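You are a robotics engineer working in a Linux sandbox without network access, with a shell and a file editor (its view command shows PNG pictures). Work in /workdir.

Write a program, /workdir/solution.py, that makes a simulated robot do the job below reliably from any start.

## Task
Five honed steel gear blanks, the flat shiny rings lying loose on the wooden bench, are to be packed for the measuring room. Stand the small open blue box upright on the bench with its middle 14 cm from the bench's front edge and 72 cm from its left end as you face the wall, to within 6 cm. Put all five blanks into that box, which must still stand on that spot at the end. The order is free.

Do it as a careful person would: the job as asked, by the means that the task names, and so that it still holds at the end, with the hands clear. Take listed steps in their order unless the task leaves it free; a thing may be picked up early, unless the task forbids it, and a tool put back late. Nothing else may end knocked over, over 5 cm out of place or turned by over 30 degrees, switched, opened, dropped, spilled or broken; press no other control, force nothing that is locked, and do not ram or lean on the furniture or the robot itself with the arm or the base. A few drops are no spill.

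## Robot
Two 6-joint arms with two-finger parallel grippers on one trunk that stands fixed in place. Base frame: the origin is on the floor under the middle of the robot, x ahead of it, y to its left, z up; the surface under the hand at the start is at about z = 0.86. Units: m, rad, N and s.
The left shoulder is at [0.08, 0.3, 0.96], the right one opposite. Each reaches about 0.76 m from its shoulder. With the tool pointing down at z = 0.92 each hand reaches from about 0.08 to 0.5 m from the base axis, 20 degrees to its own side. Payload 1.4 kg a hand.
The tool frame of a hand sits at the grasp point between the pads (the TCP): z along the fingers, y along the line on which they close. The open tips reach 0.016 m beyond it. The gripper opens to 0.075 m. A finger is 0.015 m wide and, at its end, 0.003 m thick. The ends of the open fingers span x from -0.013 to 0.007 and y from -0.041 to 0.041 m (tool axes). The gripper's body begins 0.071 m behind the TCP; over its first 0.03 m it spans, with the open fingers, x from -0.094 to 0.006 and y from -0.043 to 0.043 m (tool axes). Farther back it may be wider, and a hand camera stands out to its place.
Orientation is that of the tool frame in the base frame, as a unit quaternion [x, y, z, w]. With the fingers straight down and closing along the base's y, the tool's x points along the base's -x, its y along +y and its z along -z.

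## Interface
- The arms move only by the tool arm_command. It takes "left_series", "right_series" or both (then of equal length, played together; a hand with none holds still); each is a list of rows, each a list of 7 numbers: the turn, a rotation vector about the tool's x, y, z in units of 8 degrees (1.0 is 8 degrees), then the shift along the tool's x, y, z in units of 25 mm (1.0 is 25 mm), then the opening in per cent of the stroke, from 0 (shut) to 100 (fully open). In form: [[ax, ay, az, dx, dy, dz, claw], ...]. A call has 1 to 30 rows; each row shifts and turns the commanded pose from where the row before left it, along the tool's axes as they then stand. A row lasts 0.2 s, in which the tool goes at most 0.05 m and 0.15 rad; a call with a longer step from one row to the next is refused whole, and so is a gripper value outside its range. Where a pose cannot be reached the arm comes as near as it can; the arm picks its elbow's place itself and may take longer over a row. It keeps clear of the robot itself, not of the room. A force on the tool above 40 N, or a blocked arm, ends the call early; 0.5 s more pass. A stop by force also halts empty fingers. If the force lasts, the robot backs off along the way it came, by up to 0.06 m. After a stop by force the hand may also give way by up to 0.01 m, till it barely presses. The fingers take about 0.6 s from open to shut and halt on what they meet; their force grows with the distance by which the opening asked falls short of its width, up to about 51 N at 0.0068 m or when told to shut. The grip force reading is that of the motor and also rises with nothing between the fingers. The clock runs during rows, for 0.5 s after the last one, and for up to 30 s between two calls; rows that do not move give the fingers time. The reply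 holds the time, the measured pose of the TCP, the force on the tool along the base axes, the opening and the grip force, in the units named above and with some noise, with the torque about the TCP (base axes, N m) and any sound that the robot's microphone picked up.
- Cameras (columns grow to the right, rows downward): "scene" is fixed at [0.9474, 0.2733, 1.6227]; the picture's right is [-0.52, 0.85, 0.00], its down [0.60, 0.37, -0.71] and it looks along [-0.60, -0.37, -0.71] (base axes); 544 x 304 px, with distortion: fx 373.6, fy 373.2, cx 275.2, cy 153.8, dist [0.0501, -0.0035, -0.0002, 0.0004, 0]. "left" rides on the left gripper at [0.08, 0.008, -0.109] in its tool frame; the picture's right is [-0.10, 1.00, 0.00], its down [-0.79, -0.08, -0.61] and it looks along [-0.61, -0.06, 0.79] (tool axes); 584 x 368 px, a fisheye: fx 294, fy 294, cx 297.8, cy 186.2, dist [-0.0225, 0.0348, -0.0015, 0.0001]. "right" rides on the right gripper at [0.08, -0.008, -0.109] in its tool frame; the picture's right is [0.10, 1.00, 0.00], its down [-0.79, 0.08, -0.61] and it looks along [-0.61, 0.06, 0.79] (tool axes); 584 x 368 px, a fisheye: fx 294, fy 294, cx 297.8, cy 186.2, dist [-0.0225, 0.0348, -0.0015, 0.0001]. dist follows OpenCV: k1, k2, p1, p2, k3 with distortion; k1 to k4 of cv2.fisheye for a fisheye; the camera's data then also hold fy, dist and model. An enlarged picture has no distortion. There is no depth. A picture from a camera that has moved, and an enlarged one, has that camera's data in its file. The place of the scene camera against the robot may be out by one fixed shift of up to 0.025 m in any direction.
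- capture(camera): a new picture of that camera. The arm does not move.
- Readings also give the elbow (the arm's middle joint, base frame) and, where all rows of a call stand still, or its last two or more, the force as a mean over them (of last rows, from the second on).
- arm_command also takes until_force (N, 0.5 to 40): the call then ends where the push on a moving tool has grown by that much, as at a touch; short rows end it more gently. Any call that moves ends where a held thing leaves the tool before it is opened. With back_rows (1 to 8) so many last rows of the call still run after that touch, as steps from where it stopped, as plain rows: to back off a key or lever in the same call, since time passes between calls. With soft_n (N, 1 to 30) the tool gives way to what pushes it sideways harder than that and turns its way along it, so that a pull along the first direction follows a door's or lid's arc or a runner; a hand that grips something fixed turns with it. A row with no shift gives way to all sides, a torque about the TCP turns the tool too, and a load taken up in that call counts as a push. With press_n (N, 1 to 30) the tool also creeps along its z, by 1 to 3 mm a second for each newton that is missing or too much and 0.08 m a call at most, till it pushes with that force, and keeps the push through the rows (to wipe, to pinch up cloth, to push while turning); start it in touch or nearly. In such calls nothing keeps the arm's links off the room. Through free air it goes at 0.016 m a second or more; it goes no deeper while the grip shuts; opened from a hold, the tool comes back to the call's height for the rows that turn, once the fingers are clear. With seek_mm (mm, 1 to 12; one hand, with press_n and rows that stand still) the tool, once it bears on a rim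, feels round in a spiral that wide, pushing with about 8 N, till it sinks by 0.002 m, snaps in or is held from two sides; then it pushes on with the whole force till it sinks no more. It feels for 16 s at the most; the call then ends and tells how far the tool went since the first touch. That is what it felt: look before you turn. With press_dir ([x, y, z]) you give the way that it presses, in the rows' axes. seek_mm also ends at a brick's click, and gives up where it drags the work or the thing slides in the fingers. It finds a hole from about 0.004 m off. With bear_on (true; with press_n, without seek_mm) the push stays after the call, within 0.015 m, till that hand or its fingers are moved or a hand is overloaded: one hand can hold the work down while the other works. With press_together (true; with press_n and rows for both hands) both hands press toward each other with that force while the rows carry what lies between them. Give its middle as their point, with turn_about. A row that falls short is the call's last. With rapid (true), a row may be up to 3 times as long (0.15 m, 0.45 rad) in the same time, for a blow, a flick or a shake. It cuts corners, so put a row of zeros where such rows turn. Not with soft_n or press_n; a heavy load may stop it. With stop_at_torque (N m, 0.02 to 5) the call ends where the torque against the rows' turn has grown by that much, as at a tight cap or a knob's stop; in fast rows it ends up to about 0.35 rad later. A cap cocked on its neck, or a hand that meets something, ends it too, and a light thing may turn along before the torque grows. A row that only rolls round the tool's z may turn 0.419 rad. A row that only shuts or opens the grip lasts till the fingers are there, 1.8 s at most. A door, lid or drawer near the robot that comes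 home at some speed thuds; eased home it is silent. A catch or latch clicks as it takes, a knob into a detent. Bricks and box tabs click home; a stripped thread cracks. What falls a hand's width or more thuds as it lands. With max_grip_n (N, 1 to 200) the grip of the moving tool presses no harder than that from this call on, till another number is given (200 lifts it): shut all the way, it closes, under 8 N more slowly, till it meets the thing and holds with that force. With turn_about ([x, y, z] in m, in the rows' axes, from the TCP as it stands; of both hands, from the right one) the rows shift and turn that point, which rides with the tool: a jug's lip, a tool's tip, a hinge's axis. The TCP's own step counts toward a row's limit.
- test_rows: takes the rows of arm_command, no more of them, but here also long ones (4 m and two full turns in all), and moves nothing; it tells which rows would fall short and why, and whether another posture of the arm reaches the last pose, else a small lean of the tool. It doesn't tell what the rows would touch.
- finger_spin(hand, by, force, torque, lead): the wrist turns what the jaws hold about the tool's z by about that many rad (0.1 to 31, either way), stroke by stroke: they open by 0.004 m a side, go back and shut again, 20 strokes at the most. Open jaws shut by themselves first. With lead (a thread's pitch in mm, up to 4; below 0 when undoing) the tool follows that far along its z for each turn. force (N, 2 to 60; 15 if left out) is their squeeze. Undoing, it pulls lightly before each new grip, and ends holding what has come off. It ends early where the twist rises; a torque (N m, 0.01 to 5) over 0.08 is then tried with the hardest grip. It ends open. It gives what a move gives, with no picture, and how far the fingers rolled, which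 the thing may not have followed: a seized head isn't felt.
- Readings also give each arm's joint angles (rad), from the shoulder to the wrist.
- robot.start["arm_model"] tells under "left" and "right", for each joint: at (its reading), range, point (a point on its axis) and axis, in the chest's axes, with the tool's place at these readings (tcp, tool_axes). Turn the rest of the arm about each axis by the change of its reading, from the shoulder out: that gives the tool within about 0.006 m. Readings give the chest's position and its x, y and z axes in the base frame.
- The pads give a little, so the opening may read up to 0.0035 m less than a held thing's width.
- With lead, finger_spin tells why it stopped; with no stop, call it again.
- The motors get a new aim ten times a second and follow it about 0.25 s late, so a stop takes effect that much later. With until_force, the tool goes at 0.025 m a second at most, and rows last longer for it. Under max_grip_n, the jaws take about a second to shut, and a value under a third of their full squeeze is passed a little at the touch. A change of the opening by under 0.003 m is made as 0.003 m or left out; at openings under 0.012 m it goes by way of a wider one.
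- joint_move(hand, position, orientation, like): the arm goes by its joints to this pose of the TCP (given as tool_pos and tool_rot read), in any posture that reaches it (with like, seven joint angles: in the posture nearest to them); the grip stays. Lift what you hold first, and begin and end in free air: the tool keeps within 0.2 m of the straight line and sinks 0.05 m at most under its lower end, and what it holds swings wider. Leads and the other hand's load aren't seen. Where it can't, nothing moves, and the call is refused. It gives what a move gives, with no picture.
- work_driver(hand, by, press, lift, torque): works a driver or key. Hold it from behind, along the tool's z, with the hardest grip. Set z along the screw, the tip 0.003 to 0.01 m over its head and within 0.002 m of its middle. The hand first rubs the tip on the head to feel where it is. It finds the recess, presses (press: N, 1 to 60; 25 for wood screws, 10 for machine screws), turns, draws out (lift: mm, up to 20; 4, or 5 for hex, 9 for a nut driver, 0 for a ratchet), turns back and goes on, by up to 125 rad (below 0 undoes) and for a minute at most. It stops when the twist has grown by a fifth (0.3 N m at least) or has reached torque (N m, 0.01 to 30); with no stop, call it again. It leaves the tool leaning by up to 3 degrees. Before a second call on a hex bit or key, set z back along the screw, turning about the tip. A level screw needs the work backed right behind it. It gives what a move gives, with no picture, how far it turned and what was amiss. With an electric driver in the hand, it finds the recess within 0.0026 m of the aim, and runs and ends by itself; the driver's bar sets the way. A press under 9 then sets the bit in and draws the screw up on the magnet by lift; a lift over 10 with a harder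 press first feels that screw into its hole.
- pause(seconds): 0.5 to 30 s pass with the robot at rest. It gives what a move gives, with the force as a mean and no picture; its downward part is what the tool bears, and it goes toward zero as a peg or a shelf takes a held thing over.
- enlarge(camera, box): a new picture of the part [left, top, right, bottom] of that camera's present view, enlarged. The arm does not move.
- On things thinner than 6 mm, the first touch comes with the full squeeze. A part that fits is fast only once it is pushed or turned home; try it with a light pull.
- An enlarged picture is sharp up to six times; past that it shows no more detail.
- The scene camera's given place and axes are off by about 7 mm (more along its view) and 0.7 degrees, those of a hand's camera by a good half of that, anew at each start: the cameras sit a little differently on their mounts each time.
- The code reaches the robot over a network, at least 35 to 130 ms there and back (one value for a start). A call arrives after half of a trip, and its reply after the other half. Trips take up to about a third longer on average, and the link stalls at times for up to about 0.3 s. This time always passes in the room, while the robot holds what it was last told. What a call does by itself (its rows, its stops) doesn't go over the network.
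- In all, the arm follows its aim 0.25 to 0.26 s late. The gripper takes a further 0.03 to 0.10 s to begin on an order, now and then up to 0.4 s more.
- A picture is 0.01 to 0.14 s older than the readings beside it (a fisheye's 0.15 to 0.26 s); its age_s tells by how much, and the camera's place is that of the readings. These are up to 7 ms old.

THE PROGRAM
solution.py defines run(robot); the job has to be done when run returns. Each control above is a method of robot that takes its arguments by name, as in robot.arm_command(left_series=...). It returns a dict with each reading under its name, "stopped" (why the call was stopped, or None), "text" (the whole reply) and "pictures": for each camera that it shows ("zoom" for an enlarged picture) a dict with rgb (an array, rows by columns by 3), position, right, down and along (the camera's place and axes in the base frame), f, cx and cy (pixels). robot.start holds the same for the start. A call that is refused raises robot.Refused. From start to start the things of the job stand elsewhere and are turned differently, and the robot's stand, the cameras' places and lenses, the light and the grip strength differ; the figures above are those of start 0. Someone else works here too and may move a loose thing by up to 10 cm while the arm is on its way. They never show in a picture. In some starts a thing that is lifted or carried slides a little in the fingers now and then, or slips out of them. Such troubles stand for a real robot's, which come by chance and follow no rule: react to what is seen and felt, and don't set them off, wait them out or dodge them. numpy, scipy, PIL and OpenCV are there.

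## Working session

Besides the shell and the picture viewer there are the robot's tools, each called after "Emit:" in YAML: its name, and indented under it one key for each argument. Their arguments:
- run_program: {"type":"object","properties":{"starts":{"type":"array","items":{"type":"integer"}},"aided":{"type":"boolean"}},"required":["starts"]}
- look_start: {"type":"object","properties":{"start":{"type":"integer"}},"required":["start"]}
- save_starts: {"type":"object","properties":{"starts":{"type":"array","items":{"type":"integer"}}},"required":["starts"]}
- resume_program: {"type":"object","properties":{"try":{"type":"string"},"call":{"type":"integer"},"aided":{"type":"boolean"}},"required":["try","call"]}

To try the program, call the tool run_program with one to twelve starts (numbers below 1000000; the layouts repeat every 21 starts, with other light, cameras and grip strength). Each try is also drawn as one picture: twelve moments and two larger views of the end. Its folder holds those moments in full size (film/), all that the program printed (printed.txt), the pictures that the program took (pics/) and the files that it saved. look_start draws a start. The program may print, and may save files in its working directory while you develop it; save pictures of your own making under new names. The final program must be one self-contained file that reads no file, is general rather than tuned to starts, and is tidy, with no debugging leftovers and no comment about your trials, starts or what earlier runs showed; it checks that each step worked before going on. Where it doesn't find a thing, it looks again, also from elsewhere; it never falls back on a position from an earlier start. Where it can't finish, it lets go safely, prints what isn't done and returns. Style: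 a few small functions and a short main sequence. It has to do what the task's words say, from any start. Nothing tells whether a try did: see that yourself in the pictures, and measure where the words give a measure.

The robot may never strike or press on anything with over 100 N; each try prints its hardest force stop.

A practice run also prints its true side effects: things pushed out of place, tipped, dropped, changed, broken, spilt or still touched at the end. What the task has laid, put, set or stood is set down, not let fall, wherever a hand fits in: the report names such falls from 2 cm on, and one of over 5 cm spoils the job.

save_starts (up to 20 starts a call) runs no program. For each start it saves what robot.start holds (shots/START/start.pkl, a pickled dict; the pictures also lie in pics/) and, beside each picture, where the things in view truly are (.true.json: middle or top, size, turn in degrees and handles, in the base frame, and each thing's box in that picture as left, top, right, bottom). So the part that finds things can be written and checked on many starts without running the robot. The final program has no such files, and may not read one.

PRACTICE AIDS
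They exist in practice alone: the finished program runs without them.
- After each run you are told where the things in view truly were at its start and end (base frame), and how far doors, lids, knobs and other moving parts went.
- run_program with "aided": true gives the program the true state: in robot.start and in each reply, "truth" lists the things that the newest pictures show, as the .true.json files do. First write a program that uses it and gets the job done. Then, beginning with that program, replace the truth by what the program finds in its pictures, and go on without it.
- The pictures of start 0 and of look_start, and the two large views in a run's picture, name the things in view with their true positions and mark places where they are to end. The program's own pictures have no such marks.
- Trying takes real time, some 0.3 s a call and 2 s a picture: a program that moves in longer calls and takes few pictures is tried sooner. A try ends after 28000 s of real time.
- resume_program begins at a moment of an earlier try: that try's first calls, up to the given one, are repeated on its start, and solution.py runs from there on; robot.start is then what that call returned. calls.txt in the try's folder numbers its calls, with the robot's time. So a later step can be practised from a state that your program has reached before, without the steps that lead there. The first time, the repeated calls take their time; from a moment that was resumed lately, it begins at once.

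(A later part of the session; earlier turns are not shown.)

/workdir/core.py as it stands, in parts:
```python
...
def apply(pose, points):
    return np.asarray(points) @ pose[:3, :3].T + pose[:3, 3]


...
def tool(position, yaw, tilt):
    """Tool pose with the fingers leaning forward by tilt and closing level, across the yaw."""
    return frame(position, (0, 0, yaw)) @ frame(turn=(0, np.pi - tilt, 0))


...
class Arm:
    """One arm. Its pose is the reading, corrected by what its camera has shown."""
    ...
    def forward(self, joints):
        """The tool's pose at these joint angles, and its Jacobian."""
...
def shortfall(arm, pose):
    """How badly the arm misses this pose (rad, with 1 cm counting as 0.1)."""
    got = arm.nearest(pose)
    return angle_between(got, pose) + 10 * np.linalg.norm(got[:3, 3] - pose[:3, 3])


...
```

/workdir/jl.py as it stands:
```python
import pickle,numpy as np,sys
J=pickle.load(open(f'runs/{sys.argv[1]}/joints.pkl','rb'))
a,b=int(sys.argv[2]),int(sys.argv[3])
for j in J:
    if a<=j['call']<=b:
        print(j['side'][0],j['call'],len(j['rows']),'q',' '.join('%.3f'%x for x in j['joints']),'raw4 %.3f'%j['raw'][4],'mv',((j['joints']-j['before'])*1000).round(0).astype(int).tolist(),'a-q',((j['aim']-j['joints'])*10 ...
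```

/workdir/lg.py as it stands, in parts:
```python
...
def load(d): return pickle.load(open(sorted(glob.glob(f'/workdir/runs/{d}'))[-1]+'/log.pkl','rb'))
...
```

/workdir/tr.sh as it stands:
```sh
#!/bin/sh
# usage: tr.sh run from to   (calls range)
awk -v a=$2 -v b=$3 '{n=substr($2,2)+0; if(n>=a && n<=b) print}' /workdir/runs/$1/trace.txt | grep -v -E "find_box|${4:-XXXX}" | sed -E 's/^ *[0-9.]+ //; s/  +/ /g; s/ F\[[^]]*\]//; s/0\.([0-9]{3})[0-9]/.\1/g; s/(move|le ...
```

View /workdir/viz/a.png

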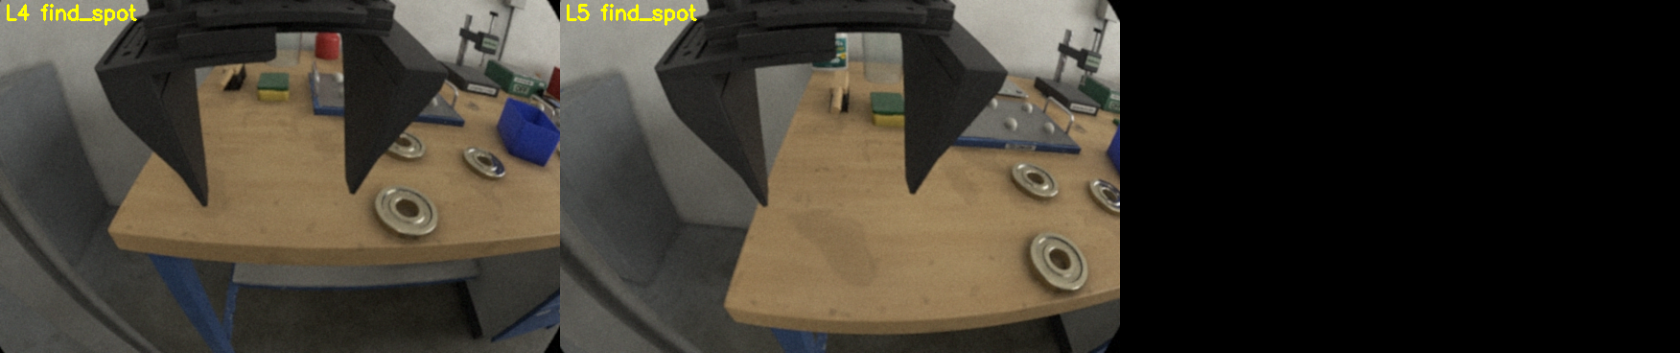

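```bash
cd /workdir; cat > plot.py <<'E'
import cv2,numpy as np
COL=[(200,80,0),(0,120,255),(0,160,0),(0,0,220),(180,0,180),(120,120,0),(0,0,0),(128,128,128),(255,160,160),(0,200,200),(90,40,120),(100,200,100)]
class P:
    def __init__(s,nr,nc,W=260,H=220): s.im=np.full((nr*H,nc*W,3),255,np.uint8); s.W,s.H,s.l=W,H,{}
    def ax(s,r,c,xl,yl,xs,ys,t=''):
        s.l[r,c]=(xl,yl)
        for x in np.arange(np.ceil(xl[0]/xs)*xs,xl[1],xs): cv2.line(s.im,s.p(r,c,x,yl[0]),s.p(r,c,x,yl[1]),(120,)*3 if abs(x)<1e-9 else (225,)*3)
        for y in np.arange(np.ceil(yl[0]/ys)*ys,yl[1],ys): cv2.line(s.im,s.p(r,c,xl[0],y),s.p(r,c,xl[1],y),(120,)*3 if abs(y)<1e-9 else (225,)*3)
        cv2.rectangle(s.im,s.p(r,c,xl[0],yl[0]),s.p(r,c,xl[1],yl[1]),(0,0,0)); cv2.putText(s.im,t,(c*s.W+8,r*s.H+16),0,0.42,(0,0,0),1)
    def p(s,r,c,x,y):
        xl,yl=s.l[r,c]
        return (int(c*s.W+4+(s.W-8)*np.clip((x-xl[0])/(xl[1]-xl[0]),0,1)),int((r+1)*s.H-4-(s.H-8)*np.clip((y-yl[0])/(yl[1]-yl[0]),0,1)))
    def dot(s,r,c,x,y,k=0): cv2.circle(s.im,s.p(r,c,x,y),1,COL[k%12],-1)
    def save(s): cv2.imwrite('/workdir/viz/a.png',s.im)
E
cat > an2.py <<'E'
import pickle,numpy as np,glob,sys
from plot import P
runs=sorted(glob.glob('runs/%s*'%sys.argv[1]))
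g=P(4,6)
for k in range(6):
    g.ax(0,k,(-6,6),(-40,40),1,10,f'j{k} res vs asinh(mv/3) empty'); g.ax(1,k,(-6,6),(-60,30),1,10,'held')
    for i in(2,3): g.ax(i,k,(-60,60),(-60,60),10,10,'mv vs daim')
for r in runs:
    J=pickle.load(open(r+'/joints.pkl','rb'))
    last={}
    for j in J:
        p=last.get(j['side']); last[j['side']]=j
        if p is None or 'stopped' in j['text'] or j['joints'][2]<0.6 or p['claw']!=j['claw']: continue
        held=int(j['claw']==0 and j['opening']>0.015)
        mv=(j['joints']-j['before'])*1000; res=(j['aim']-j['joints'])*1000
        for k in range(6):
            g.dot(held,k,np.arcsinh(mv[k]/3),res[k],runs.index(r))
            d=(j['aim']-p['aim'])[k]*1000
            if abs(d)<60: g.dot(2+held,k,d,mv[k],3 if j['way'][k]*p['way'][k]<0 else 0)
g.save()
E
python an2.py 010
```

```text
(no output)
```

View /workdir/viz/a.png

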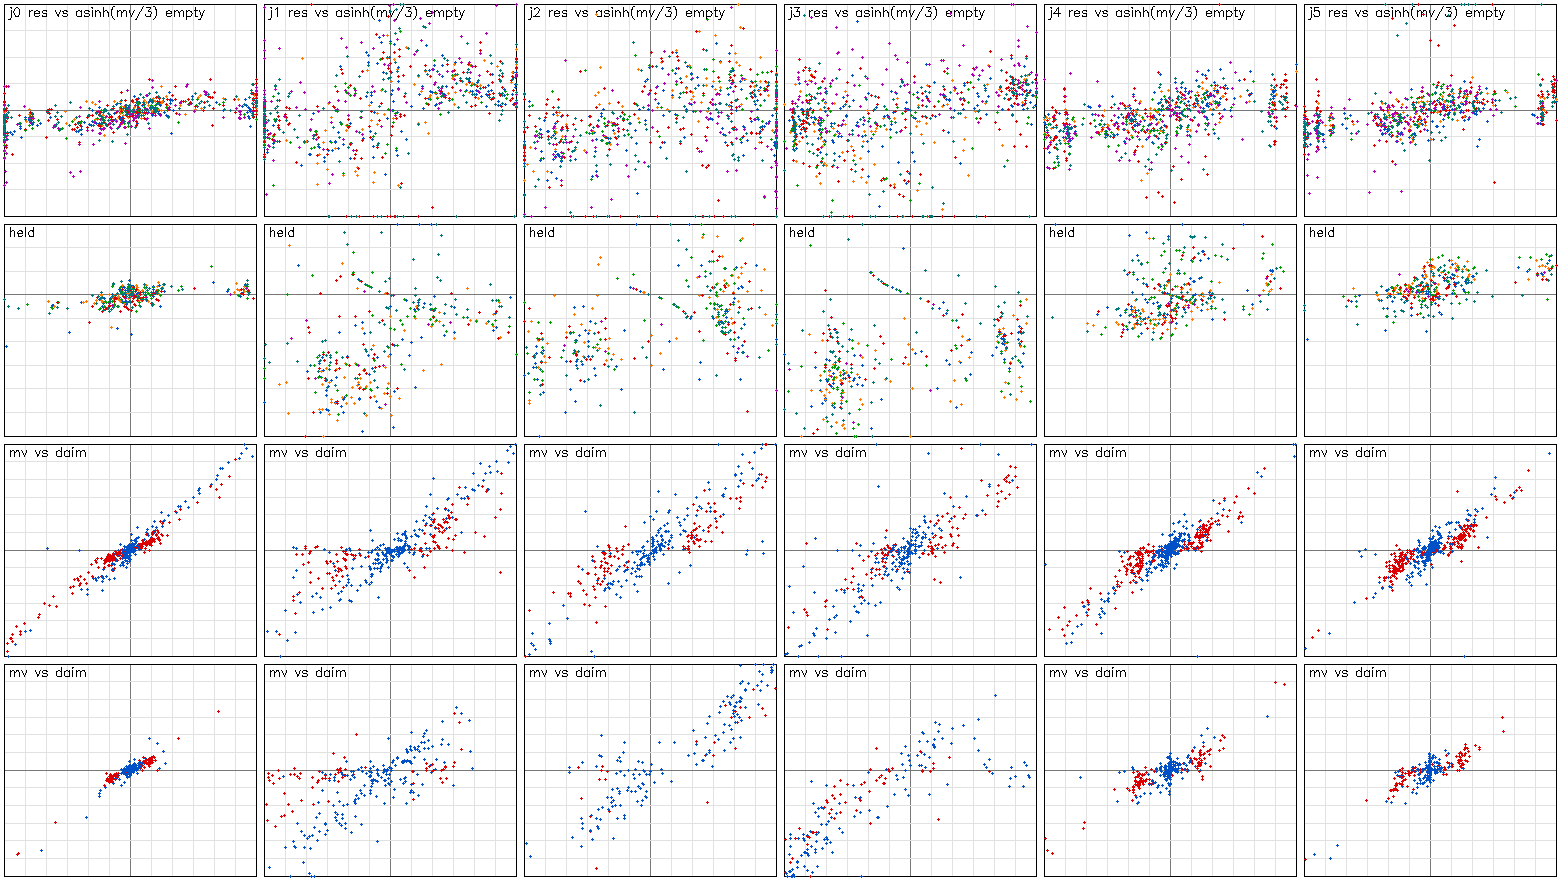

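```bash
cd /workdir; cat > an3.py <<'E'
import pickle,numpy as np,glob,sys
from core import *
np.set_printoptions(precision=1,suppress=True,linewidth=200)
class R: pass
runs=sorted(sum([glob.glob('runs/%s*'%a) for a in sys.argv[1:]],[]))
rb=R(); rb.start=pickle.load(open('shots/0/start.pkl','rb'))
A={s:Arm(rb,s) for s in('left','right')}
D=[]
for r in runs:
    J=pickle.load(open(r+'/joints.pkl','rb')); last={}
    for j in J:
        p=last.get(j['side']); last[j['side']]=j
        if p is None or 'stopped' in j['text'] or j['joints'][2]<0.65 or j['joints'][3]>1.41 or p['claw']!=j['claw']: continue
        pose,Jac=A[j['side']].forward(j['joints'])
        if pose[2,3]<0.955: continue
        held=int(j['claw']==0 and j['opening']>0.015)
        D.append(dict(run=r,side=j['side'],held=held,mv=(j['joints']-j['before'])*1000,res=(j['aim']-j['joints'])*1000,q=j['joints'],J=Jac,pose=pose,n=len(j['rows']),way=j['way']))
for k in (0,1,2,3,4,5):
    d=[x for x in D if abs(x['mv'][k])>12]
    def feat(x):
        s=np.sign(x['mv'][k]); arm=x['J'][2,k]
        return [s,s*abs(arm),s*x['held'],1,arm,x['held']*arm]
    X=np.array([feat(x) for x in d]); y=np.array([x['res'][k] for x in d])
    w=np.ones(len(y))
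    for _ in range(10):
        c=np.linalg.lstsq(X*w[:,None],y*w,rcond=1e-4)[0]; e=y-X@c; w=1/np.sqrt(1+(e/6)**2)
    print(k,len(y),c,'mad',np.median(abs(e)).round(1))
    for r in runs:
        for s in('left','right'):
            m=np.array([x['run']==r and x['side']==s and not x['held'] for x in d])
            if m.sum()>8 and k in(1,2,3):
                sg=X[m,0]; print('   ',r[5:],s[0],'+%.0f/%.0f'%(np.median(y[m][sg>0]),np.median(y[m][sg<0])),end='')
    print()
E
python an3.py 010; python jl.py 010_start13 68 87
```

```text
0 355 [ 3.7 -0.  -0.3 -1.4  0.   0. ] mad 2.5

1 464 [-2.2 31.6  3.4  2.1  7.5 46. ] mad 3.8
    010_start13 l +6/-10    010_start13 r +7/-8    010_start14 l +13/-8    010_start14 r +6/-2    010_start16 l +7/-6    010_start16 r +6/-10    010_start2 l +6/-7    010_start2 r +11/-1    010_start7 l +8/-5    010_start7 r +13/-1    010_start8 l +5/-7    010_start8 r +11/0
2 490 [-5.1 25.6  4.8 -6.6  2.2 33.1] mad 6.8
    010_start13 l +-8/-18    010_start13 r +-4/-8    010_start14 l +2/-14    010_start14 r +-3/-12    010_start16 r +5/-8    010_start2 l +3/-6    010_start2 r +-3/-10    010_start7 l +-3/-12    010_start7 r +-8/-13    010_start8 l +-1/-9    010_start8 r +-9/-14
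3 482 [  5.7  -5.5   0.6  -0.1 -23.9 420.6] mad 4.8
    010_start13 l +4/-8    010_start13 r +6/-3    010_start14 l +12/-3    010_start14 r +6/-5    010_start16 r +4/-6    010_start2 l +2/-6    010_start2 r +9/-1    010_start7 l +13/3    010_start7 r +10/4    010_start8 l +6/-6    010_start8 r +9/-2
4 349 [ 4.1 48.5  2.9 -1.9 43.3 48.7] mad 3.8

5 358 [   4.   185.8    2.    -2.1  122.4 2311.4] mad 3.2

r 70 3 q 0.579 0.608 1.055 1.020 1.829 0.506 raw4 1.021 mv [1, 0, 31, -21, 4, 9] a-q [4, -25, -10, -36, 6, 5] w +-+-++ 
r 71 6 q 0.522 0.839 0.666 1.149 1.800 0.442 raw4 1.150 mv [-57, 231, -389, 128, -30, -64] a-q [-4, -8, -31, -19, -5, -3] w -+-+-- 
r 74 3 q 0.521 0.846 0.628 1.174 1.798 0.442 raw4 1.175 mv [-1, 7, -38, 25, -2, 1] a-q [-3, -4, -30, -19, -3, -4] w -+-+-- 
r 75 3 q 0.509 0.870 0.594 1.196 1.792 0.442 raw4 1.201 mv [-12, 24, -34, 22, -6, -1] a-q [-2, -6, -29, -19, -4, 6] w -+-+-+ 
r 78 4 q 0.510 0.851 0.715 1.115 1.792 0.445 raw4 1.114 mv [1, -19, 121, -81, -1, 4] a-q [-3, -35, -21, -27, -5, 7] w --+--+ 
r 79 4 q 0.509 0.821 0.831 1.017 1.792 0.441 raw4 1.016 mv [0, -30, 116, -98, 0, -4] a-q [-3, -49, 3, -46, -6, -2] w --+--- 
r 80 4 q 0.508 0.791 0.933 0.932 1.788 0.444 raw4 0.935 mv [-1, -30, 102, -85, -4, 2] a-q [-3, -43, 2, -45, -4, 6] w --+--+ 
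r 81 4 q 0.509 0.794 0.997 0.874 1.793 0.443 raw4 0.874 mv [1, 3, 64, -58, 4, -1] a-q [0, -26, -12, -33, 6, 3] w 0++-+0 
r 82 4 q 0.509 0.798 1.053 0.818 1.788 0.442 raw4 0.817 mv [-1, 5, 56, -56, -5, -1] a-q [0, -40, -10, -38, 0, 7] w -0+--+ 
r 83 4 q 0.510 0.787 1.108 0.753 1.793 0.445 raw4 0.756 mv [1, -11, 55, -65, 6, 3] a-q [0, -26, -7, -38, 7, 7] w 00+-++ 
r 84 4 q 0.509 0.787 1.114 0.744 1.791 0.439 raw4 0.742 mv [0, 0, 6, -9, -3, -6] a-q [-3, -5, 13, -57, -4, 0] w -++--- 
r 85 2 q 0.510 0.782 1.124 0.741 1.790 0.438 raw4 0.740 mv [1, -5, 10, -3, -1, 0] a-q [-1, 5, -10, 3, 1, 0] w 000000 
r 86 3 q 0.510 0.780 1.127 0.740 1.790 0.438 raw4 0.742 mv [-1, -2, 3, -1, 0, 0] a-q [-1, 7, -13, 4, 1, 1] w 000000 
r 87 13 q 0.508 0.859 0.579 1.196 1.788 0.435 raw4 1.201 mv [-2, 79, -548, 457, -2, -3] a-q [1, 32, -44, 28, 3, 3] w 0+-+00 
```

```bash
cd /workdir; cat > ev.sh <<'E'
#!/bin/sh
grep -E "FAILED (pick|carry|stack|inspect|surv|find|calib|set_|count)|^ *[0-9.]+ #[0-9]+ +(plan_|inspect_box|lower|count|find_spot)|TEXT" /workdir/runs/$1/trace.txt | grep -v -E "${2:-XXXX}" | sed -E 's/^ *[0-9.]+ //; s/ n0.0,0.0//g; s/ y-?0.0\]/]/g; s/0\.([0-9]{3})[0-9]/.\1/g; s/  +/ /g; s/; the commanded pose is now the measured one//; s/time: [0-9.]+ \| //' | cut -c1-140
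E
chmod +x ev.sh; ./ev.sh 010_start7 | head -50
```

```text
#15 find_spot [0.531 .033]
#22 inspect_box (right, [.737 -.070 .860 y86.4])
#27 plan_box (right, (-.062, 1.0821, -1), 3.1416)
#38 FAILED carry_box the fingers came down on something
#52 inspect_box (right, [.734 -.068 .860 y86.4])
#56 plan_box (right, (-.063, 1.0821, -1), 3.1416)
#78 FAILED carry_box the hand does not settle over its aim
#85 inspect_box (right, [.737 -.070 .860 y86.1])
#89 plan_box (right, (-.067, 1.0821, -1), 3.1416)
#107 FAILED carry_box the box is no longer where it was seen
#118 inspect_box (right, [.733 -.067 .860 y86.9])
#122 plan_box (right, (-.054, 1.0821, -1), 3.1416)
#143 FAILED carry_box the fingers came down on something
#154 inspect_box (right, [.732 -.070 .860 y87.3])
#157 plan_box (right, (-.047, 1.0821, -1), 3.1416)
#174 FAILED carry_box the box is no longer where it was seen
#184 inspect_box (right, [.736 -.068 .860 y87.0])
#188 plan_box (right, (-.052, 1.0821, -1), 3.1416)
#211 FAILED carry_box the fingers came down on something
#223 inspect_box (right, [.733 -.070 .860 y87.1])
#228 plan_box (right, (-.051, 1.0821, -1), 3.1416)
#248 FAILED carry_box the hand does not settle over its aim
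#256 TEXT right hand out of reach, approached as far as the arm can: row 1 (row 1: the arm is stretched; short by 0.01 m and 0.035 rad) | ri
#260 inspect_box (right, [.736 -.069 .860 y86.8])
#265 plan_box (right, (-.055, 1.0821, -1), 3.1416)
#284 FAILED carry_box the box is no longer where it was seen
#296 inspect_box (right, [.652 -.128 .860 y50.8])
#300 plan_box (right, (.887, .837, 1), .000)
#324 lower .009
#334 inspect_box (left, [.534 .004 .860 y-0.4])
#338 plan_pick (.061, right, [.410 -.152 .872], (.199, .471, -1))
#348 TEXT right joints allow a turn about the tool's z of: [1.92, -2.269] | stopped in row 7 (right hand): the held thing left the tool
#348 FAILED pick_blank the right arm stopped: stopped in row 7 (right hand): the held thing left the tool
#358 inspect_box (left, [.534 .001 .860 y-0.3])
#362 plan_pick (.068, right, [.597 -.212 .872], (.080, .471, -1))
#387 FAILED stack_blank the box is no longer where it was seen
#393 lower .001
#402 inspect_box (left, [.534 .001 .860 y-0.2])
#409 inspect_box (left, [.534 .001 .860 y-0.3])
```

```bash
cd /workdir; ./tr.sh 010_start7 26 75 "look|y8.6|y-8.6" | head -60
```

```text
#27 plan_box (right, (-.062, 1.0821, -1), 3.1416)
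#27 > carry_box (right, [.737 -.070 .860 y86.4 n0.0,0.0], (-.062, 1.0821, -1), [0.531 .013], 3.1416)
#28 move <.642 -.103 1.0100 y18.7 t33.0 r0.0> miss [-1.4 -4.2 -0.8] 13.6 w.030
#29 level_by [.718 -.072 .833 y87.1 n2.7,0.7] lean [ 3. -4.9 -3.2] rise .030
#30 move <.718 -.118 .985 y-2.9 t62.0 r0.0> miss [-0.3 -1.2 -5. ] 0.9 w.030
#31 move <.718 -.118 .979 y-2.9 t62.0 r0.0> miss [ 0.6 0.8 -2.8] 0.3 w.030
#32 level_by [.746 -.067 .886 y86.5 n-4.0,0.3] lean [ 3.1 -0.9 -3.1] rise .005
#33 move <.732 -.115 .979 y-3.5 t62.0 r0.0> miss [-1.3 0.1 -0.8] 1.1 w.030
#34 level_by [.734 -.068 .854 y86.2 n2.0,0.4] lean [ 2.8 -2.9 -2.7] rise .010
#38 move <.730 -.115 .934 y-3.8 t62.0 r0.0> miss [ 1.4 -0.4 7.1] 0.5 w.030
#38 FAILED carry_box the fingers came down on something
#41 move <.732 -.115 .985 y-3.7 t62.5 r0.2> miss [ 0.1 -0.1 -4.9] 2.4 w.030
#43 > inspect_box (., (left, right), [.737 -.070 .860 y86.4 n0.0,0.0])
#48 move <.638 -.084 1.0100 y20.4 t33.0 r0.0> miss [-1.3 -0.6 -7.4] 14.2 w.030
#51 move <.635 -.101 1.0100 y19.1 t33.0 r0.0> miss [1.3 1.5 3. ] 14.3 w.030
#52 level_by [.735 -.067 .864 y86.4 n-0.3,-0.5] lean [ 3.1 -2.5 -3. ] rise .007
#52 inspect_box (right, [.734 -.068 .860 y86.4 n0.0,0.0])
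#53 move <.449 -.024 1.0100 y35.3 t33.0 r0.0> miss [ 2.3 2.3 -2.3] 0.8 w.030
#56 plan_box (right, (-.063, 1.0821, -1), 3.1416)
#56 > carry_box (right, [.734 -.068 .860 y86.4 n0.0,0.0], (-.063, 1.0821, -1), [0.531 .013], 3.1416)
#57 move <.640 -.100 1.0100 y18.9 t33.0 r0.0> miss [-0.2 0.1 1.9] 14.9 w.030
#58 level_by [.720 -.072 .836 y87.3 n2.3,0.6] lean [ 3.2 -4.8 -3.2] rise .026
#60 move <.720 -.118 .985 y-2.6 t62.0 r0.0> miss [ -3.7 -0.9 -12.8] 1.6 w.030
#62 move <.720 -.118 .979 y-2.6 t62.0 r0.0> miss [ 4. 2.4 22.5] 3.1 w.030
#63 level_by [.750 -.061 .893 y77.8 n-4.6,0.1] lean [ 3.4 -0.3 -3.1] rise -.004
#66 move <.726 -.107 .979 y-12.1 t62.0 r0.0> miss [-1.5 0.3 -1.9] 2.6 w.030
#67 level_by [.719 -.075 .827 y90.2 n6.0,3.4] lean [ 1.3 -5.6 0.7] rise .025
#71 move <.730 -.114 .979 y0.4 t62.0 r0.0> miss [-1.9 -0.7 -5.9] 3.1 w.030
#72 level_by [.747 -.061 .882 y86.1 n-5.1,-4.9] lean [ 3.5 -0.3 -3.5] rise .007
#74 move <.731 -.117 .979 y-3.6 t62.0 r0.0> miss [ -0.4 1.4 -20.6] 1.8 w.030
#75 level_by [.737 -.066 .862 y95.1 n-0.9,-0.2] lean [ 3.7 0.6 -3.7] rise .005
```

```bash
cd /workdir; grep -E "look L" runs/010_start7/trace.txt | awk '{print $2,$4}' | head -26 | tr '\n' ' '; python lg.py 010_start7 8,11-13,16,18-21 3 560
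```

```text
#3 L0 #5 L1 #8 L2 #10 L3 #13 L4 #15 L5 #20 L7 #22 L8 #26 L9 #29 L10 #32 L11 #34 L12 #49 L14 #52 L15 #54 L16 #58 L17 #63 L18 #67 L19 #72 L20 #75 L21 #78 L22 #83 L24 #85 L25 #88 L26 #93 L27 #97 L28 
```

View /workdir/viz/a.png

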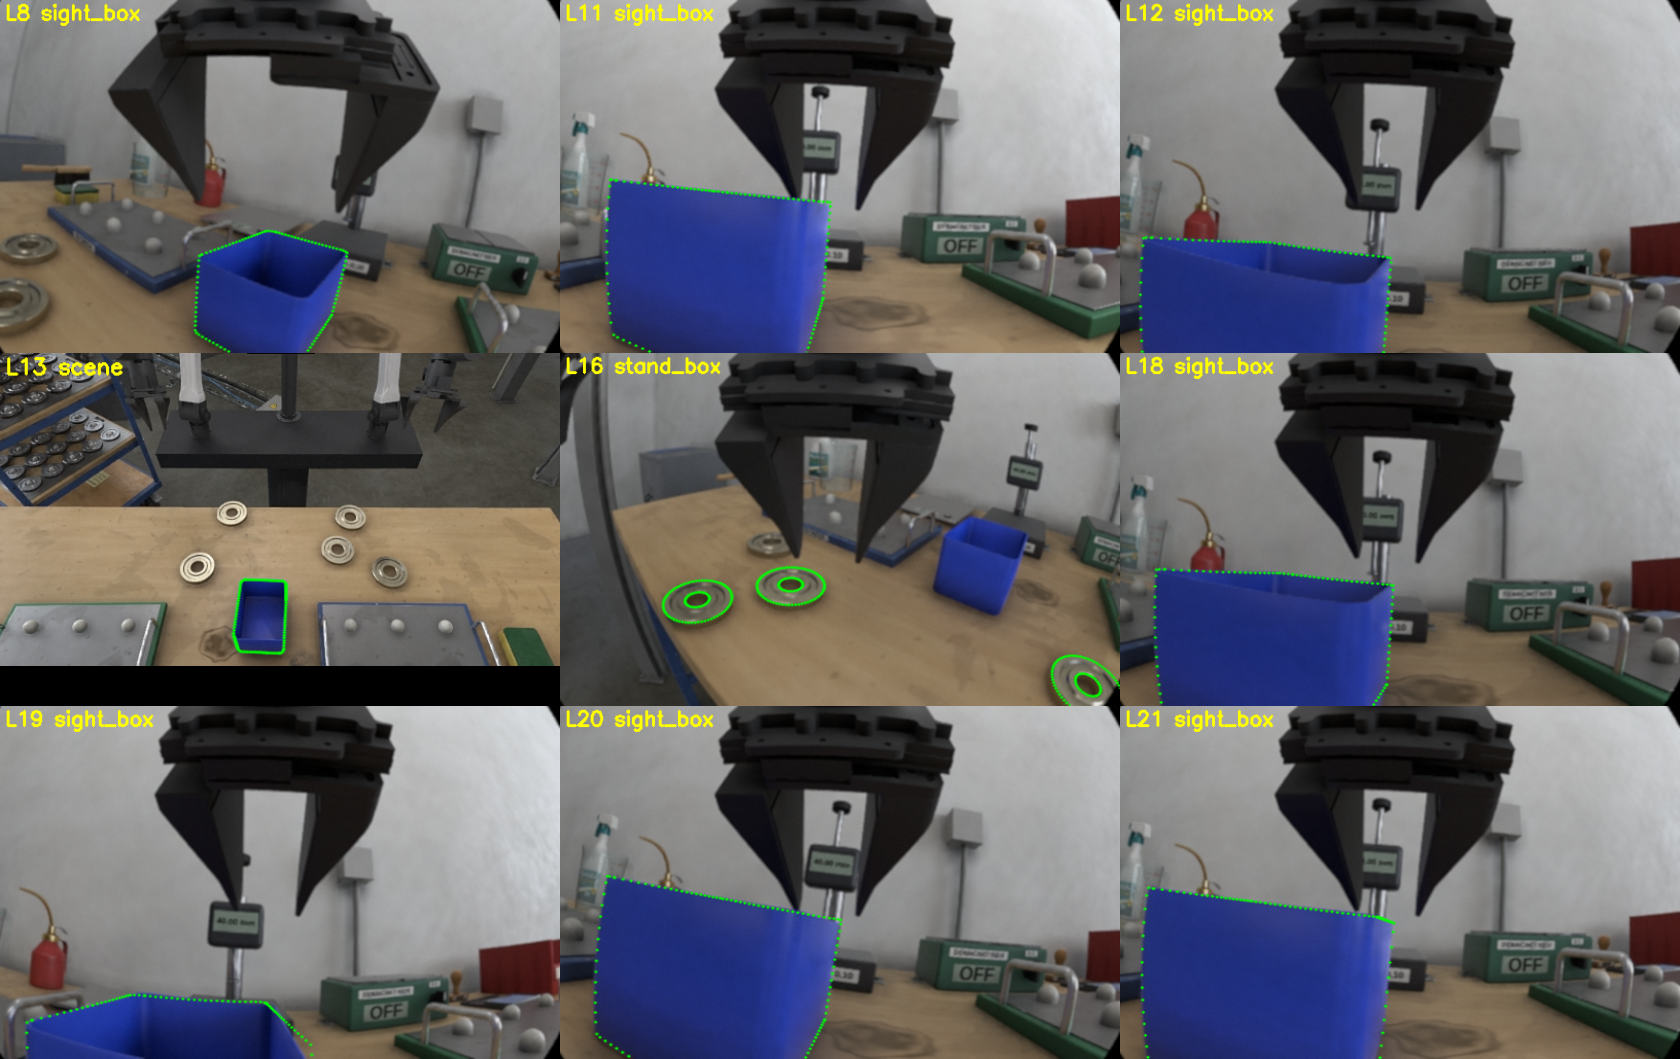

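```bash
cd /workdir; cat > an4.py <<'E'
from lg import *
for r in sorted(glob.glob('runs/'+sys.argv[1]+'*')):
    L=load(r[5:]); out=[]
    for s in('left','right'):
        idx=[i for i,l in enumerate(L) if l['side']==s]
        P=np.array([apply(inv(L[i]['reading']),L[i]['pic']['position']) for i in idx]); d=np.linalg.norm(P-np.median(P,0),axis=1)*1000
        out+=['L%d:%.0f'%(i,x) for i,x in zip(idx,d) if x>2.5]
    print(r,len(L),out)
print({k:v for k,v in L[8]['pic'].items() if k!='rgb'})
E
python an4.py 010; python jl.py 010_start7 48 66; python lg.py 010_start7 8,10,15,17 2 584
```

```text
runs/010_start13 122 []
runs/010_start14 85 ['L60:3', 'L62:10', 'L79:4']
runs/010_start16 80 ['L64:3', 'L65:3']
runs/010_start2 119 ['L41:3', 'L100:5']
runs/010_start7 116 ['L30:3', 'L31:4', 'L37:4', 'L49:3', 'L51:3', 'L81:3']
runs/010_start8 134 ['L52:6', 'L53:4', 'L57:7', 'L72:4', 'L73:8']
{'position': array([ 0.2725, -0.2083,  1.0523]), 'right': array([-0.5066,  0.8615,  0.0341]), 'down': array([0.3262, 0.1549, 0.9325]), 'along': array([ 0.798 ,  0.4835, -0.3595]), 'f': 294.0, 'cx': 297.8, 'cy': 186.2, 'fy': 294.0, 'dist': array([-0.0225,  0.0348, -0.0015,  0.0001]), 'model': 'fisheye', 'age_s': 0.248}
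r 48 2 q 0.338 1.087 0.264 1.018 1.516 0.046 raw4 1.023 mv [1, 48, -56, 40, 0, -3] a-q [0, 19, -3, 11, -11, -5] w ++-+-- 
r 50 3 q 0.311 1.059 0.324 1.054 1.509 0.041 raw4 1.052 mv [-27, -28, 60, 36, -7, -5] a-q [-5, -10, -8, -10, -8, -2] w --++-- 
r 51 2 q 0.315 1.026 0.341 0.999 1.514 0.048 raw4 1.009 mv [4, -32, 17, -55, 5, 7] a-q [0, 12, -62, 17, 1, 5] w +---++ 
r 53 12 q 0.587 0.513 1.137 0.970 1.494 0.033 raw4 0.972 mv [272, -514, 796, -29, -21, -15] a-q [2, -15, -12, 5, -2, 1] w +-++-+ 
r 55 19 q -0.246 -0.361 1.756 1.217 1.317 -0.298 raw4 1.216 mv [-834, -873, 618, 247, -177, -331] a-q [-7, -5, -5, 6, -5, -9] w ---+-- 
r 56 2 q -0.252 -0.348 1.785 1.220 1.313 -0.300 raw4 1.218 mv [-6, 13, 29, 3, -3, -2] a-q [-4, 11, 4, 3, -5, 0] w -+++-0 
r 57 22 q 0.312 1.000 0.396 0.952 1.514 0.055 raw4 0.948 mv [564, 1347, -1389, -268, 201, 355] a-q [1, 59, -105, 61, -2, 1] w ++-+++ 
r 59 9 q 0.309 1.209 0.297 0.635 1.802 0.242 raw4 0.632 mv [-3, 209, -100, -317, 288, 187] a-q [0, 65, -100, 62, 8, 7] w ++-+++ 
r 60 2 q 0.312 1.218 0.325 0.646 1.820 0.253 raw4 0.658 mv [3, 9, 28, 10, 18, 12] a-q [1, 62, -106, 53, 0, 2] w ++++++ 
r 61 3 q 0.308 1.217 0.306 0.635 1.809 0.244 raw4 0.641 mv [-5, -1, -19, -11, -11, -10] a-q [-4, 33, -74, 27, -8, -4] w --+--- 
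r 62 2 q 0.312 1.203 0.291 0.615 1.815 0.254 raw4 0.621 mv [5, -14, -15, -20, 7, 10] a-q [1, 37, -27, 28, 0, 2] w +-+-++ 
r 64 5 q 0.362 1.269 0.239 0.614 1.999 0.321 raw4 0.613 mv [50, 66, -52, -1, 184, 67] a-q [2, -9, 21, -24, 4, 5] w ++-+++ 
r 65 2 q 0.363 1.236 0.261 0.571 2.004 0.328 raw4 0.571 mv [1, -33, 23, -43, 5, 7] a-q [2, -58, 78, -49, 3, 1] w +-+-++ 
r 66 2 q 0.364 1.234 0.244 0.594 2.002 0.324 raw4 0.592 mv [1, -2, -17, 22, -3, -4] a-q [2, -86, 136, -88, -2, -10] w +-+-0- 
```

View /workdir/viz/a.png

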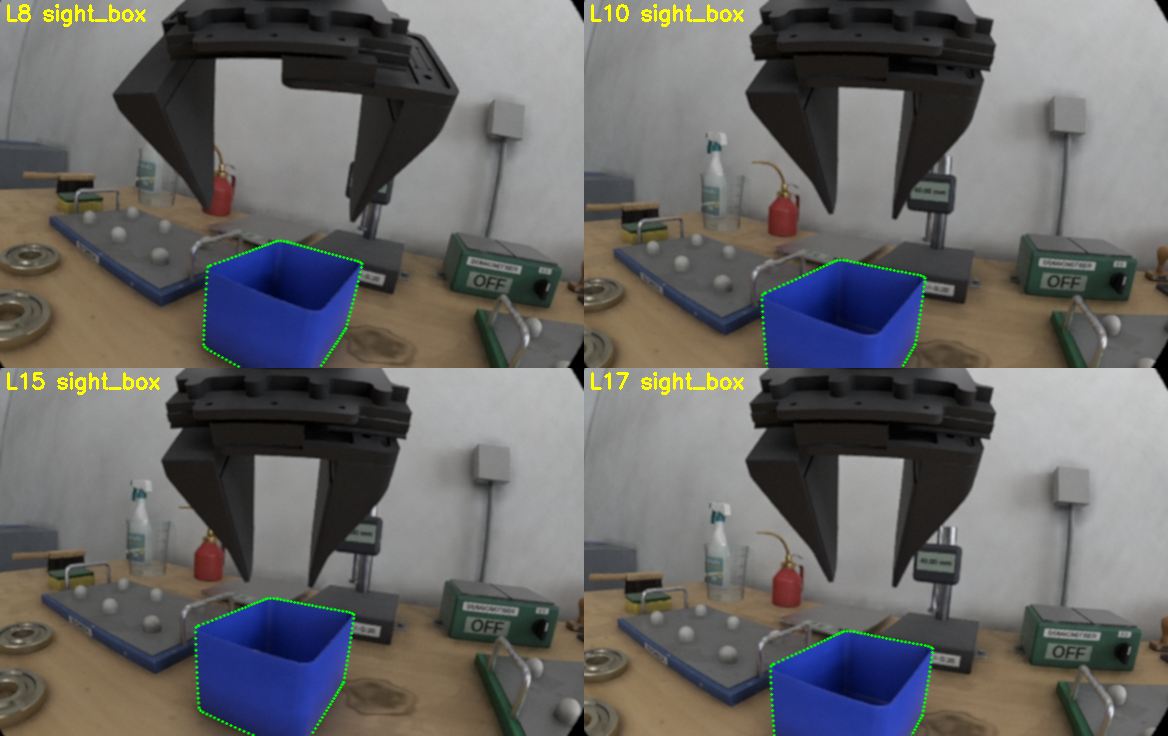

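```bash
cd /workdir; ./ev.sh 010_start2 "joints allow.*XX"; echo; ./ev.sh 010_start8
```

```text
#15 find_spot [.485 .020]
#21 inspect_box (right, [.630 -.042 .860 y90.4])
#24 plan_box (right, (.006, .837, -1), 3.1416)
#38 FAILED carry_box the fingers came down on something
#46 inspect_box (right, [.629 -.043 .860 y90.7])
#49 plan_box (right, (.013, .837, -1), 3.1416)
#65 lower -.002
#75 inspect_box (right, [.477 .013 .860 y-0.4])
#79 plan_pick (.017, left, [.436 .130 .872], (-.212, .384, 1))
#108 lower .000
#115 plan_pick (.017, left, [.516 .292 .872], (-.008, .384, 1))
#168 TEXT left joints allow a turn about the tool's z of: [2.618, -1.396] | stopped in row 2 (left hand): the held thing left the tool
#168 FAILED stack_blank the left arm stopped: stopped in row 2 (left hand): the held thing left the tool
#179 inspect_box (right, [.471 .005 .860 y-3.3])
#201 plan_pick (.017, right, [.514 -.176 .872], (.132, .384, -1))
#234 lower .012
#259 plan_pick (.017, left, [.386 .279 .872], (-.031, .384, 1))
#272 TEXT left joints allow a turn about the tool's z of: [2.443, -1.745] | stopped in row 8 (left hand): the held thing left the tool
#272 FAILED stack_blank the left arm stopped: stopped in row 8 (left hand): the held thing left the tool
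#282 inspect_box (right, [.471 .004 .860 y-3.6])
#304 plan_pick (.017, left, [.400 .203 .872], (-.138, .384, -1))
#336 lower .047
#354 lower .008
#359 TEXT left joints allow a turn about the tool's z of: [0.0, 0.0] | stops so far: 1 | stopped in row 21 (left hand): the arm was blocked
#359 FAILED survey the left arm stopped: stopped in row 21 (left hand): the arm was blocked
#360 TEXT left hand out of reach, approached as far as the arm can: row 1 (row 1: joint 3, 4 at its end (1 is at the shoulder); short by 0.0
#361 TEXT left hand out of reach, approached as far as the arm can: row 1 (row 1: joint 3, 4 at its end (1 is at the shoulder); short by 0.0
#368 inspect_box (right, [.472 .004 .860 y176.4])
#369 TEXT left hand out of reach, approached as far as the arm can: row 1 (row 1: joint 3, 4 at its end (1 is at the shoulder); short by 0.0
#370 TEXT left hand out of reach, approached as far as the arm can: row 1 (row 1: joint 3, 4 at its end (1 is at the shoulder); short by 0.0
#374 TEXT left hand out of reach, approached as far as the arm can: row 1 (row 1: joint 3, 4 at its end (1 is at the shoulder); short by 0.0
#375 TEXT left hand out of reach, approached as far as the arm can: row 1 (row 1: the arm can't take that pose from this posture; short by 0
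#383 inspect_box (left, [.470 -.015 .860 y-6.0])
#386 plan_box (left, (-.105, .558, 1), .000)
#405 lower .002
#416 inspect_box (right, [.487 .036 .860 y2.3])

#13 find_spot [ .469 -.100]
#19 inspect_box (right, [.689 -.169 .860 y134.5])
#22 plan_box (right, (-.793, .837, -1), 3.1416)
#48 lower -.003
#57 inspect_box (right, [.468 -.106 .860 y-0.8])
#61 plan_pick (.017, right, [.392 -.249 .872], (.075, .384, -1))
#89 lower -.000
#96 plan_pick (.017, right, [.501 -.324 .872], (-.027, .384, -1))
#126 lower -.001
#133 plan_pick (.017, right, [.393 .081 .872], (.426, .384, 1))
#168 lower -.001
#175 plan_pick (.104, left, [.500 .238 .872], (-.069, .558, 1))
#202 lower .058
#214 FAILED stack_blank the box is no longer where it was seen
#220 lower .003
#230 inspect_box (right, [.468 -.103 .860])
#234 plan_pick (.127, left, [.502 .220 .872], (-.088, .558, 1))
#283 TEXT left joints allow a turn about the tool's z of: [0.0, -0.873] | stopped in row 1 (left hand): the held thing left the tool
#283 FAILED stack_blank the left arm stopped: stopped in row 1 (left hand): the held thing left the tool
#295 inspect_box (right, [.469 -.105 .860 y0.5])
#317 plan_pick (.118, left, [.361 .217 .872], (-.133, .558, 1))
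#388 FAILED stack_blank a blank does not go into the box
#395 lower .010
#405 inspect_box (left, [.433 .038 .860 y175.5])
#408 plan_box (left, (-.077, .558, 1), 3.1416)
#428 lower .007
#437 inspect_box (right, [.471 -.112 .860 y-3.4])
#459 plan_pick (.154, left, [.383 .195 .872], (-.156, .663, 1))
#469 TEXT left joints allow a turn about the tool's z of: [2.618, -1.571] | stopped in row 11 (left hand): the held thing left the tool
#469 FAILED stack_blank the left arm stopped: stopped in row 11 (left hand): the held thing left the tool
#479 inspect_box (right, [.471 -.112 .860 y-3.4])
#487 inspect_box (right, [.471 -.112 .860 y-3.3])
```

```bash
cd /workdir; python jl.py 010_start2 352 361 | cut -c1-400; ./tr.sh 010_start2 128 170 "look" | cut -c1-110; python jl.py 010_start2 134 146
```

```text
l 352 4 q 0.695 0.868 0.799 1.107 1.761 0.566 raw4 1.107 mv [-2, -58, 173, -137, 4, 3] a-q [-3, -50, 6, -24, 20, 0] w --+-++ 
l 353 4 q 0.700 0.863 0.829 1.080 1.763 0.564 raw4 1.079 mv [5, -5, 30, -27, 2, -2] a-q [1, -21, 18, -35, 16, -8] w +++-+- 
l 354 4 q 0.697 0.844 0.870 1.047 1.764 0.561 raw4 1.049 mv [-3, -19, 41, -33, 2, -3] a-q [-5, 6, 16, -36, 3, -5] w -++--- 
l 355 2 q 0.697 0.844 0.868 1.050 1.762 0.562 raw4 1.051 mv [1, 0, -2, 3, -2, 1] a-q [-1, 0, 2, -3, 2, -1] w 000000 
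l 356 3 q 0.697 0.845 0.865 1.051 1.762 0.562 raw4 1.049 mv [0, 1, -2, 1, 0, 0] a-q [-1, -1, 4, -4, 2, -1] w 000000 
l 357 10 q 0.697 1.050 0.246 1.478 1.761 0.547 raw4 1.478 mv [-1, 205, -619, 427, -1, -15] a-q [-2, -47, 53, -49, -7, -8] w -+-+-- 
l 358 2 q 0.698 1.022 0.204 1.466 1.756 0.544 raw4 1.456 mv [1, -28, -42, -12, -5, -2] a-q [-2, -92, 168, -93, -5, -7] w 0-+--- 
l 359 21 q 0.169 0.846 0.100 1.528 1.542 0.020 raw4 1.560 mv [-529, -175, -104, 62, -214, -524] a-q [-413, -1322, 1771, -403, -224, -338] w ---+-- ['stops so far: 1', 'stopped in row 21 (left hand): the arm was blocked; the commanded pose is now the measured one']
l 360 15 q 0.169 0.846 0.100 1.528 1.542 0.020 raw4 1.560 mv [0, 0, 0, 0, 0, 0] a-q [-411, -1239, 1667, -314, -224, -336] w --++-- ['stops so far: 1']
l 361 8 q 0.169 0.846 0.100 1.528 1.542 0.020 raw4 1.560 mv [0, 0, 0, 0, 0, 0] a-q [-411, -1239, 1667, -322, -224, -336] w --+--- ['stops so far: 1']
#128 move <.490 .181 .905 y-3.2 t22.1 r0.0> miss [-0.1 -0.1 3.9] 0.3 w.027
#129 move <.490 .181 .985 y-2.9 t22.2 r0.1> miss [-0.2 -0.2 -2. ] 0.2 w.027
#130 move <.419 .013 .985 y-3.2 t22.1 r0.0> miss [-0.8 -0.8 1.1] 0.6 w.026
#131 level_by [.469 -.008 .859 y-3.0 n1.1,2.5] lean [-2.9 2.3 1.2] rise -.001
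#132 sight_held in hand [-.000 -.028 .012] world [.422 -.015 .973 y-2.2 n-8.7,-2.1]
#133 move <.419 .012 .977 y-3.4 t22.8 r2.1> miss [-0.8 0.4 -3.9] 0.6 w.026
#137 move <.468 .010 .977 y-3.0 t14.2 r0.0> miss [ 7.3 -4.6 14.9] 5.9 w.026
#138 level_by [.476 -.003 .865 y-3.4 n0.7,0.1] lean [-3. 1.6 1.3] rise -.006
#139 sight_held in hand [-.000 -.027 .012] world [.479 -.023 .976 y-1.9 n-5.9,2.3]
#141 move <.476 .005 .977 y-3.1 t20.0 r-2.8> miss [ 1.4 0.2 -0.8] 0.2 w.026
#143 move <.475 .009 .977 y-3.4 t14.0 r0.0> miss [12.3 -8.5 8.7] 8.6 w.026
#144 level_by [.488 -.008 .863 y-3.2 n-0.9,0.2] lean [-3.2 2.5 1.2] rise -.009
#145 sight_held in hand [ .000 -.027 .013] world [.489 -.027 .971 y-2.6 n-5.8,3.9]
#147 move <.487 .001 .977 y-3.9 t20.4 r-4.2> miss [-2.7 0.4 5.3] 0.4 w.026
#149 move <.484 .004 .977 y-3.2 t14.3 r0.0> miss [ 7.3 -5.8 5.1] 8.2 w.026
#150 level_by [.476 -.002 .858 y-3.4 n1.3,-0.8] lean [-2.5 1.2 1.1] rise -.007
#151 sight_held in hand [-.000 -.028 .012] world [.495 -.030 .975 y-2.7 n-8.3,4.8]
#153 move <.491 -.001 .977 y-4.0 t22.6 r-4.9> miss [-0.8 1.4 1.9] 0.1 w.026
#155 move <.476 .008 .977 y-3.4 t14.0 r0.0> miss [ 4.5 -1. 9.3] 7.7 w.026
#156 level_by [.478 -.002 .858 y-3.3 n0.0,-0.0] lean [-2.5 1.2 1.1] rise -.006
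#157 sight_held in hand [-.000 -.028 .013] world [.484 -.021 .977 y-2.6 n-8.0,3.4]
#160 move <.480 .007 .977 y-3.7 t20.7 r-3.8> miss [-4.4 0.8 -8.6] 1.8 w.026
#163 move <.475 .011 .977 y-3.3 t12.5 r0.0> miss [ 6.6 -4. 5. ] 8.5 w.026
#164 level_by [.478 -.002 .859 y-3.2 n0.2,-0.0] lean [-2.4 1. 1.1] rise -.005
#165 sight_held in hand [-.000 -.028 .013] world [.485 -.021 .972 y-2.1 n-8.7,4.6]
#168 TEXT time: 233.1 | left joints allow a turn about the tool's z of: [2.618, -1.396] | stopped in row 2 (le
#168 FAILED move the left arm stopped: stopped in row 2 (left hand): the held thing left the tool; the command
#168 FAILED stack_blank the left arm stopped: stopped in row 2 (left hand): the held thing left the tool; the 
#169 relax <.485 .005 .982 y-3.0 t21.7 r-5.2>
#170 grip w.010 f0.1
l 134 7 q 0.605 0.908 0.497 1.410 1.686 0.549 raw4 1.412 mv [-107, 360, -653, 324, -133, -58] a-q [-5, 6, -61, 5, -15, -1] w -+-+-- 
l 135 2 q 0.608 0.934 0.451 1.412 1.677 0.551 raw4 1.417 mv [3, 26, -46, 2, -9, 1] a-q [-1, -1, -42, 23, -15, 12] w ++-+-+ 
l 136 2 q 0.605 0.926 0.485 1.437 1.674 0.554 raw4 1.440 mv [-3, -7, 34, 25, -3, 3] a-q [-5, -19, -42, 17, -12, 11] w --++-+ 
l 137 2 q 0.607 0.920 0.429 1.416 1.681 0.554 raw4 1.417 mv [2, -6, -56, -21, 7, 0] a-q [-1, -9, -17, 23, -6, 6] w +---+0 
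l 140 3 q 0.608 0.881 0.588 1.364 1.682 0.554 raw4 1.360 mv [1, -39, 160, -52, 1, 0] a-q [-2, -31, -9, -19, -6, 5] w +-+-+0 
l 141 2 q 0.606 0.868 0.573 1.323 1.684 0.554 raw4 1.321 mv [-2, -13, -15, -41, 2, 0] a-q [-3, -37, -17, -20, -13, 2] w 0---+0 
l 142 3 q 0.595 0.907 0.489 1.406 1.657 0.540 raw4 1.405 mv [-11, 38, -84, 83, -27, -14] a-q [-5, 11, -74, 12, -15, -3] w -+-+-- 
l 143 2 q 0.596 0.960 0.366 1.405 1.662 0.537 raw4 1.398 mv [1, 53, -124, -2, 5, -3] a-q [-2, -11, -7, 38, -4, -1] w 0+-++- 
l 146 3 q 0.595 0.945 0.476 1.400 1.663 0.533 raw4 1.400 mv [-1, -15, 111, -5, 1, -3] a-q [-1, -65, 21, -38, -5, 2] w 0-+-+- 
```

```bash
cd /workdir; cat > an5.py <<'E'
from core import *
import pickle
class R: pass
rb=R(); rb.start=pickle.load(open('shots/0/start.pkl','rb'))
A={s:Arm(rb,s) for s in('left','right')}
def mintilt(arm,p,yaw):
    for t in range(0,80):
        g=tool(p,yaw,np.radians(t))
        if shortfall(arm,g)<0.004: return t
for low,hi in((0.3,1.431),(0.55,1.431),(0.65,1.41),(0.75,1.40)):
    print('elbow',low)
    for a in A.values(): a.low[2]=low; a.high[3]=hi
    a=A['left']
    for x,y in((0.53,-0.05),(0.48,-0.1),(0.43,-0.15),(0.53,0),(0.48,0),(0.53,0.05),(0.48,0.1)):
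        print('  ',(x,y),'yaw0',[mintilt(a,(x-0.005,y+0.01,z),0) for z in(0.977,0.96,0.93,0.88)],'yaw-20',[mintilt(a,(x,y+0.01,z),-0.35) for z in(0.977,0.96,0.93,0.88)])
    a=A['right']
    print('   box',[mintilt(a,(x,-0.11,z),0) for x in(0.68,0.70,0.728) for z in(0.975,0.93)])
E
python an5.py
```

```text
elbow 0.3
   (0.53, -0.05) yaw0 [40, 38, 34, 29] yaw-20 [36, 35, 32, 27]
   (0.48, -0.1) yaw0 [41, 39, 35, 30] yaw-20 [36, 34, 31, 26]
   (0.43, -0.15) yaw0 [47, 44, 39, 33] yaw-20 [38, 36, 33, 28]
   (0.53, 0) yaw0 [32, 30, 26, 21] yaw-20 [30, 28, 25, 21]
   (0.48, 0) yaw0 [23, 20, 16, 10] yaw-20 [21, 19, 16, 11]
   (0.53, 0.05) yaw0 [25, 23, 19, 14] yaw-20 [25, 23, 19, 15]
   (0.48, 0.1) yaw0 [13, 10, 6, 0] yaw-20 [13, 11, 7, 1]
   box [52, 47, 56, 52, 63, 59]
elbow 0.55
   (0.53, -0.05) yaw0 [42, 40, 36, 31] yaw-20 [38, 36, 33, 29]
   (0.48, -0.1) yaw0 [43, 41, 37, 31] yaw-20 [37, 36, 32, 28]
   (0.43, -0.15) yaw0 [49, 46, 42, 35] yaw-20 [39, 37, 34, 29]
   (0.53, 0) yaw0 [34, 31, 28, 23] yaw-20 [32, 30, 26, 22]
   (0.48, 0) yaw0 [24, 21, 17, 12] yaw-20 [23, 21, 17, 12]
   (0.53, 0.05) yaw0 [27, 25, 21, 16] yaw-20 [26, 24, 21, 16]
   (0.48, 0.1) yaw0 [13, 10, 6, 0] yaw-20 [13, 11, 7, 1]
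   box [53, 49, 58, 54, 64, 61]
elbow 0.65
   (0.53, -0.05) yaw0 [43, 41, 38, 33] yaw-20 [39, 37, 34, 30]
   (0.48, -0.1) yaw0 [45, 42, 39, 33] yaw-20 [39, 37, 34, 29]
   (0.43, -0.15) yaw0 [50, 48, 43, 37] yaw-20 [41, 39, 35, 31]
   (0.53, 0) yaw0 [35, 33, 29, 24] yaw-20 [33, 31, 28, 23]
   (0.48, 0) yaw0 [25, 23, 19, 13] yaw-20 [24, 22, 18, 14]
   (0.53, 0.05) yaw0 [28, 26, 22, 17] yaw-20 [27, 25, 22, 18]
   (0.48, 0.1) yaw0 [13, 11, 7, 1] yaw-20 [13, 11, 7, 2]
   box [54, 50, 59, 55, 66, 62]
elbow 0.75
   (0.53, -0.05) yaw0 [45, 43, 39, 34] yaw-20 [40, 39, 36, 31]
   (0.48, -0.1) yaw0 [47, 44, 40, 35] yaw-20 [40, 38, 35, 31]
   (0.43, -0.15) yaw0 [52, 50, 46, 39] yaw-20 [42, 40, 37, 32]
   (0.53, 0) yaw0 [37, 34, 31, 26] yaw-20 [34, 32, 29, 25]
   (0.48, 0) yaw0 [27, 24, 20, 15] yaw-20 [25, 23, 20, 15]
   (0.53, 0.05) yaw0 [30, 27, 24, 19] yaw-20 [29, 27, 23, 19]
   (0.48, 0.1) yaw0 [14, 11, 7, 1] yaw-20 [14, 12, 8, 3]
   box [56, 52, 60, 57, 68, 64]
```

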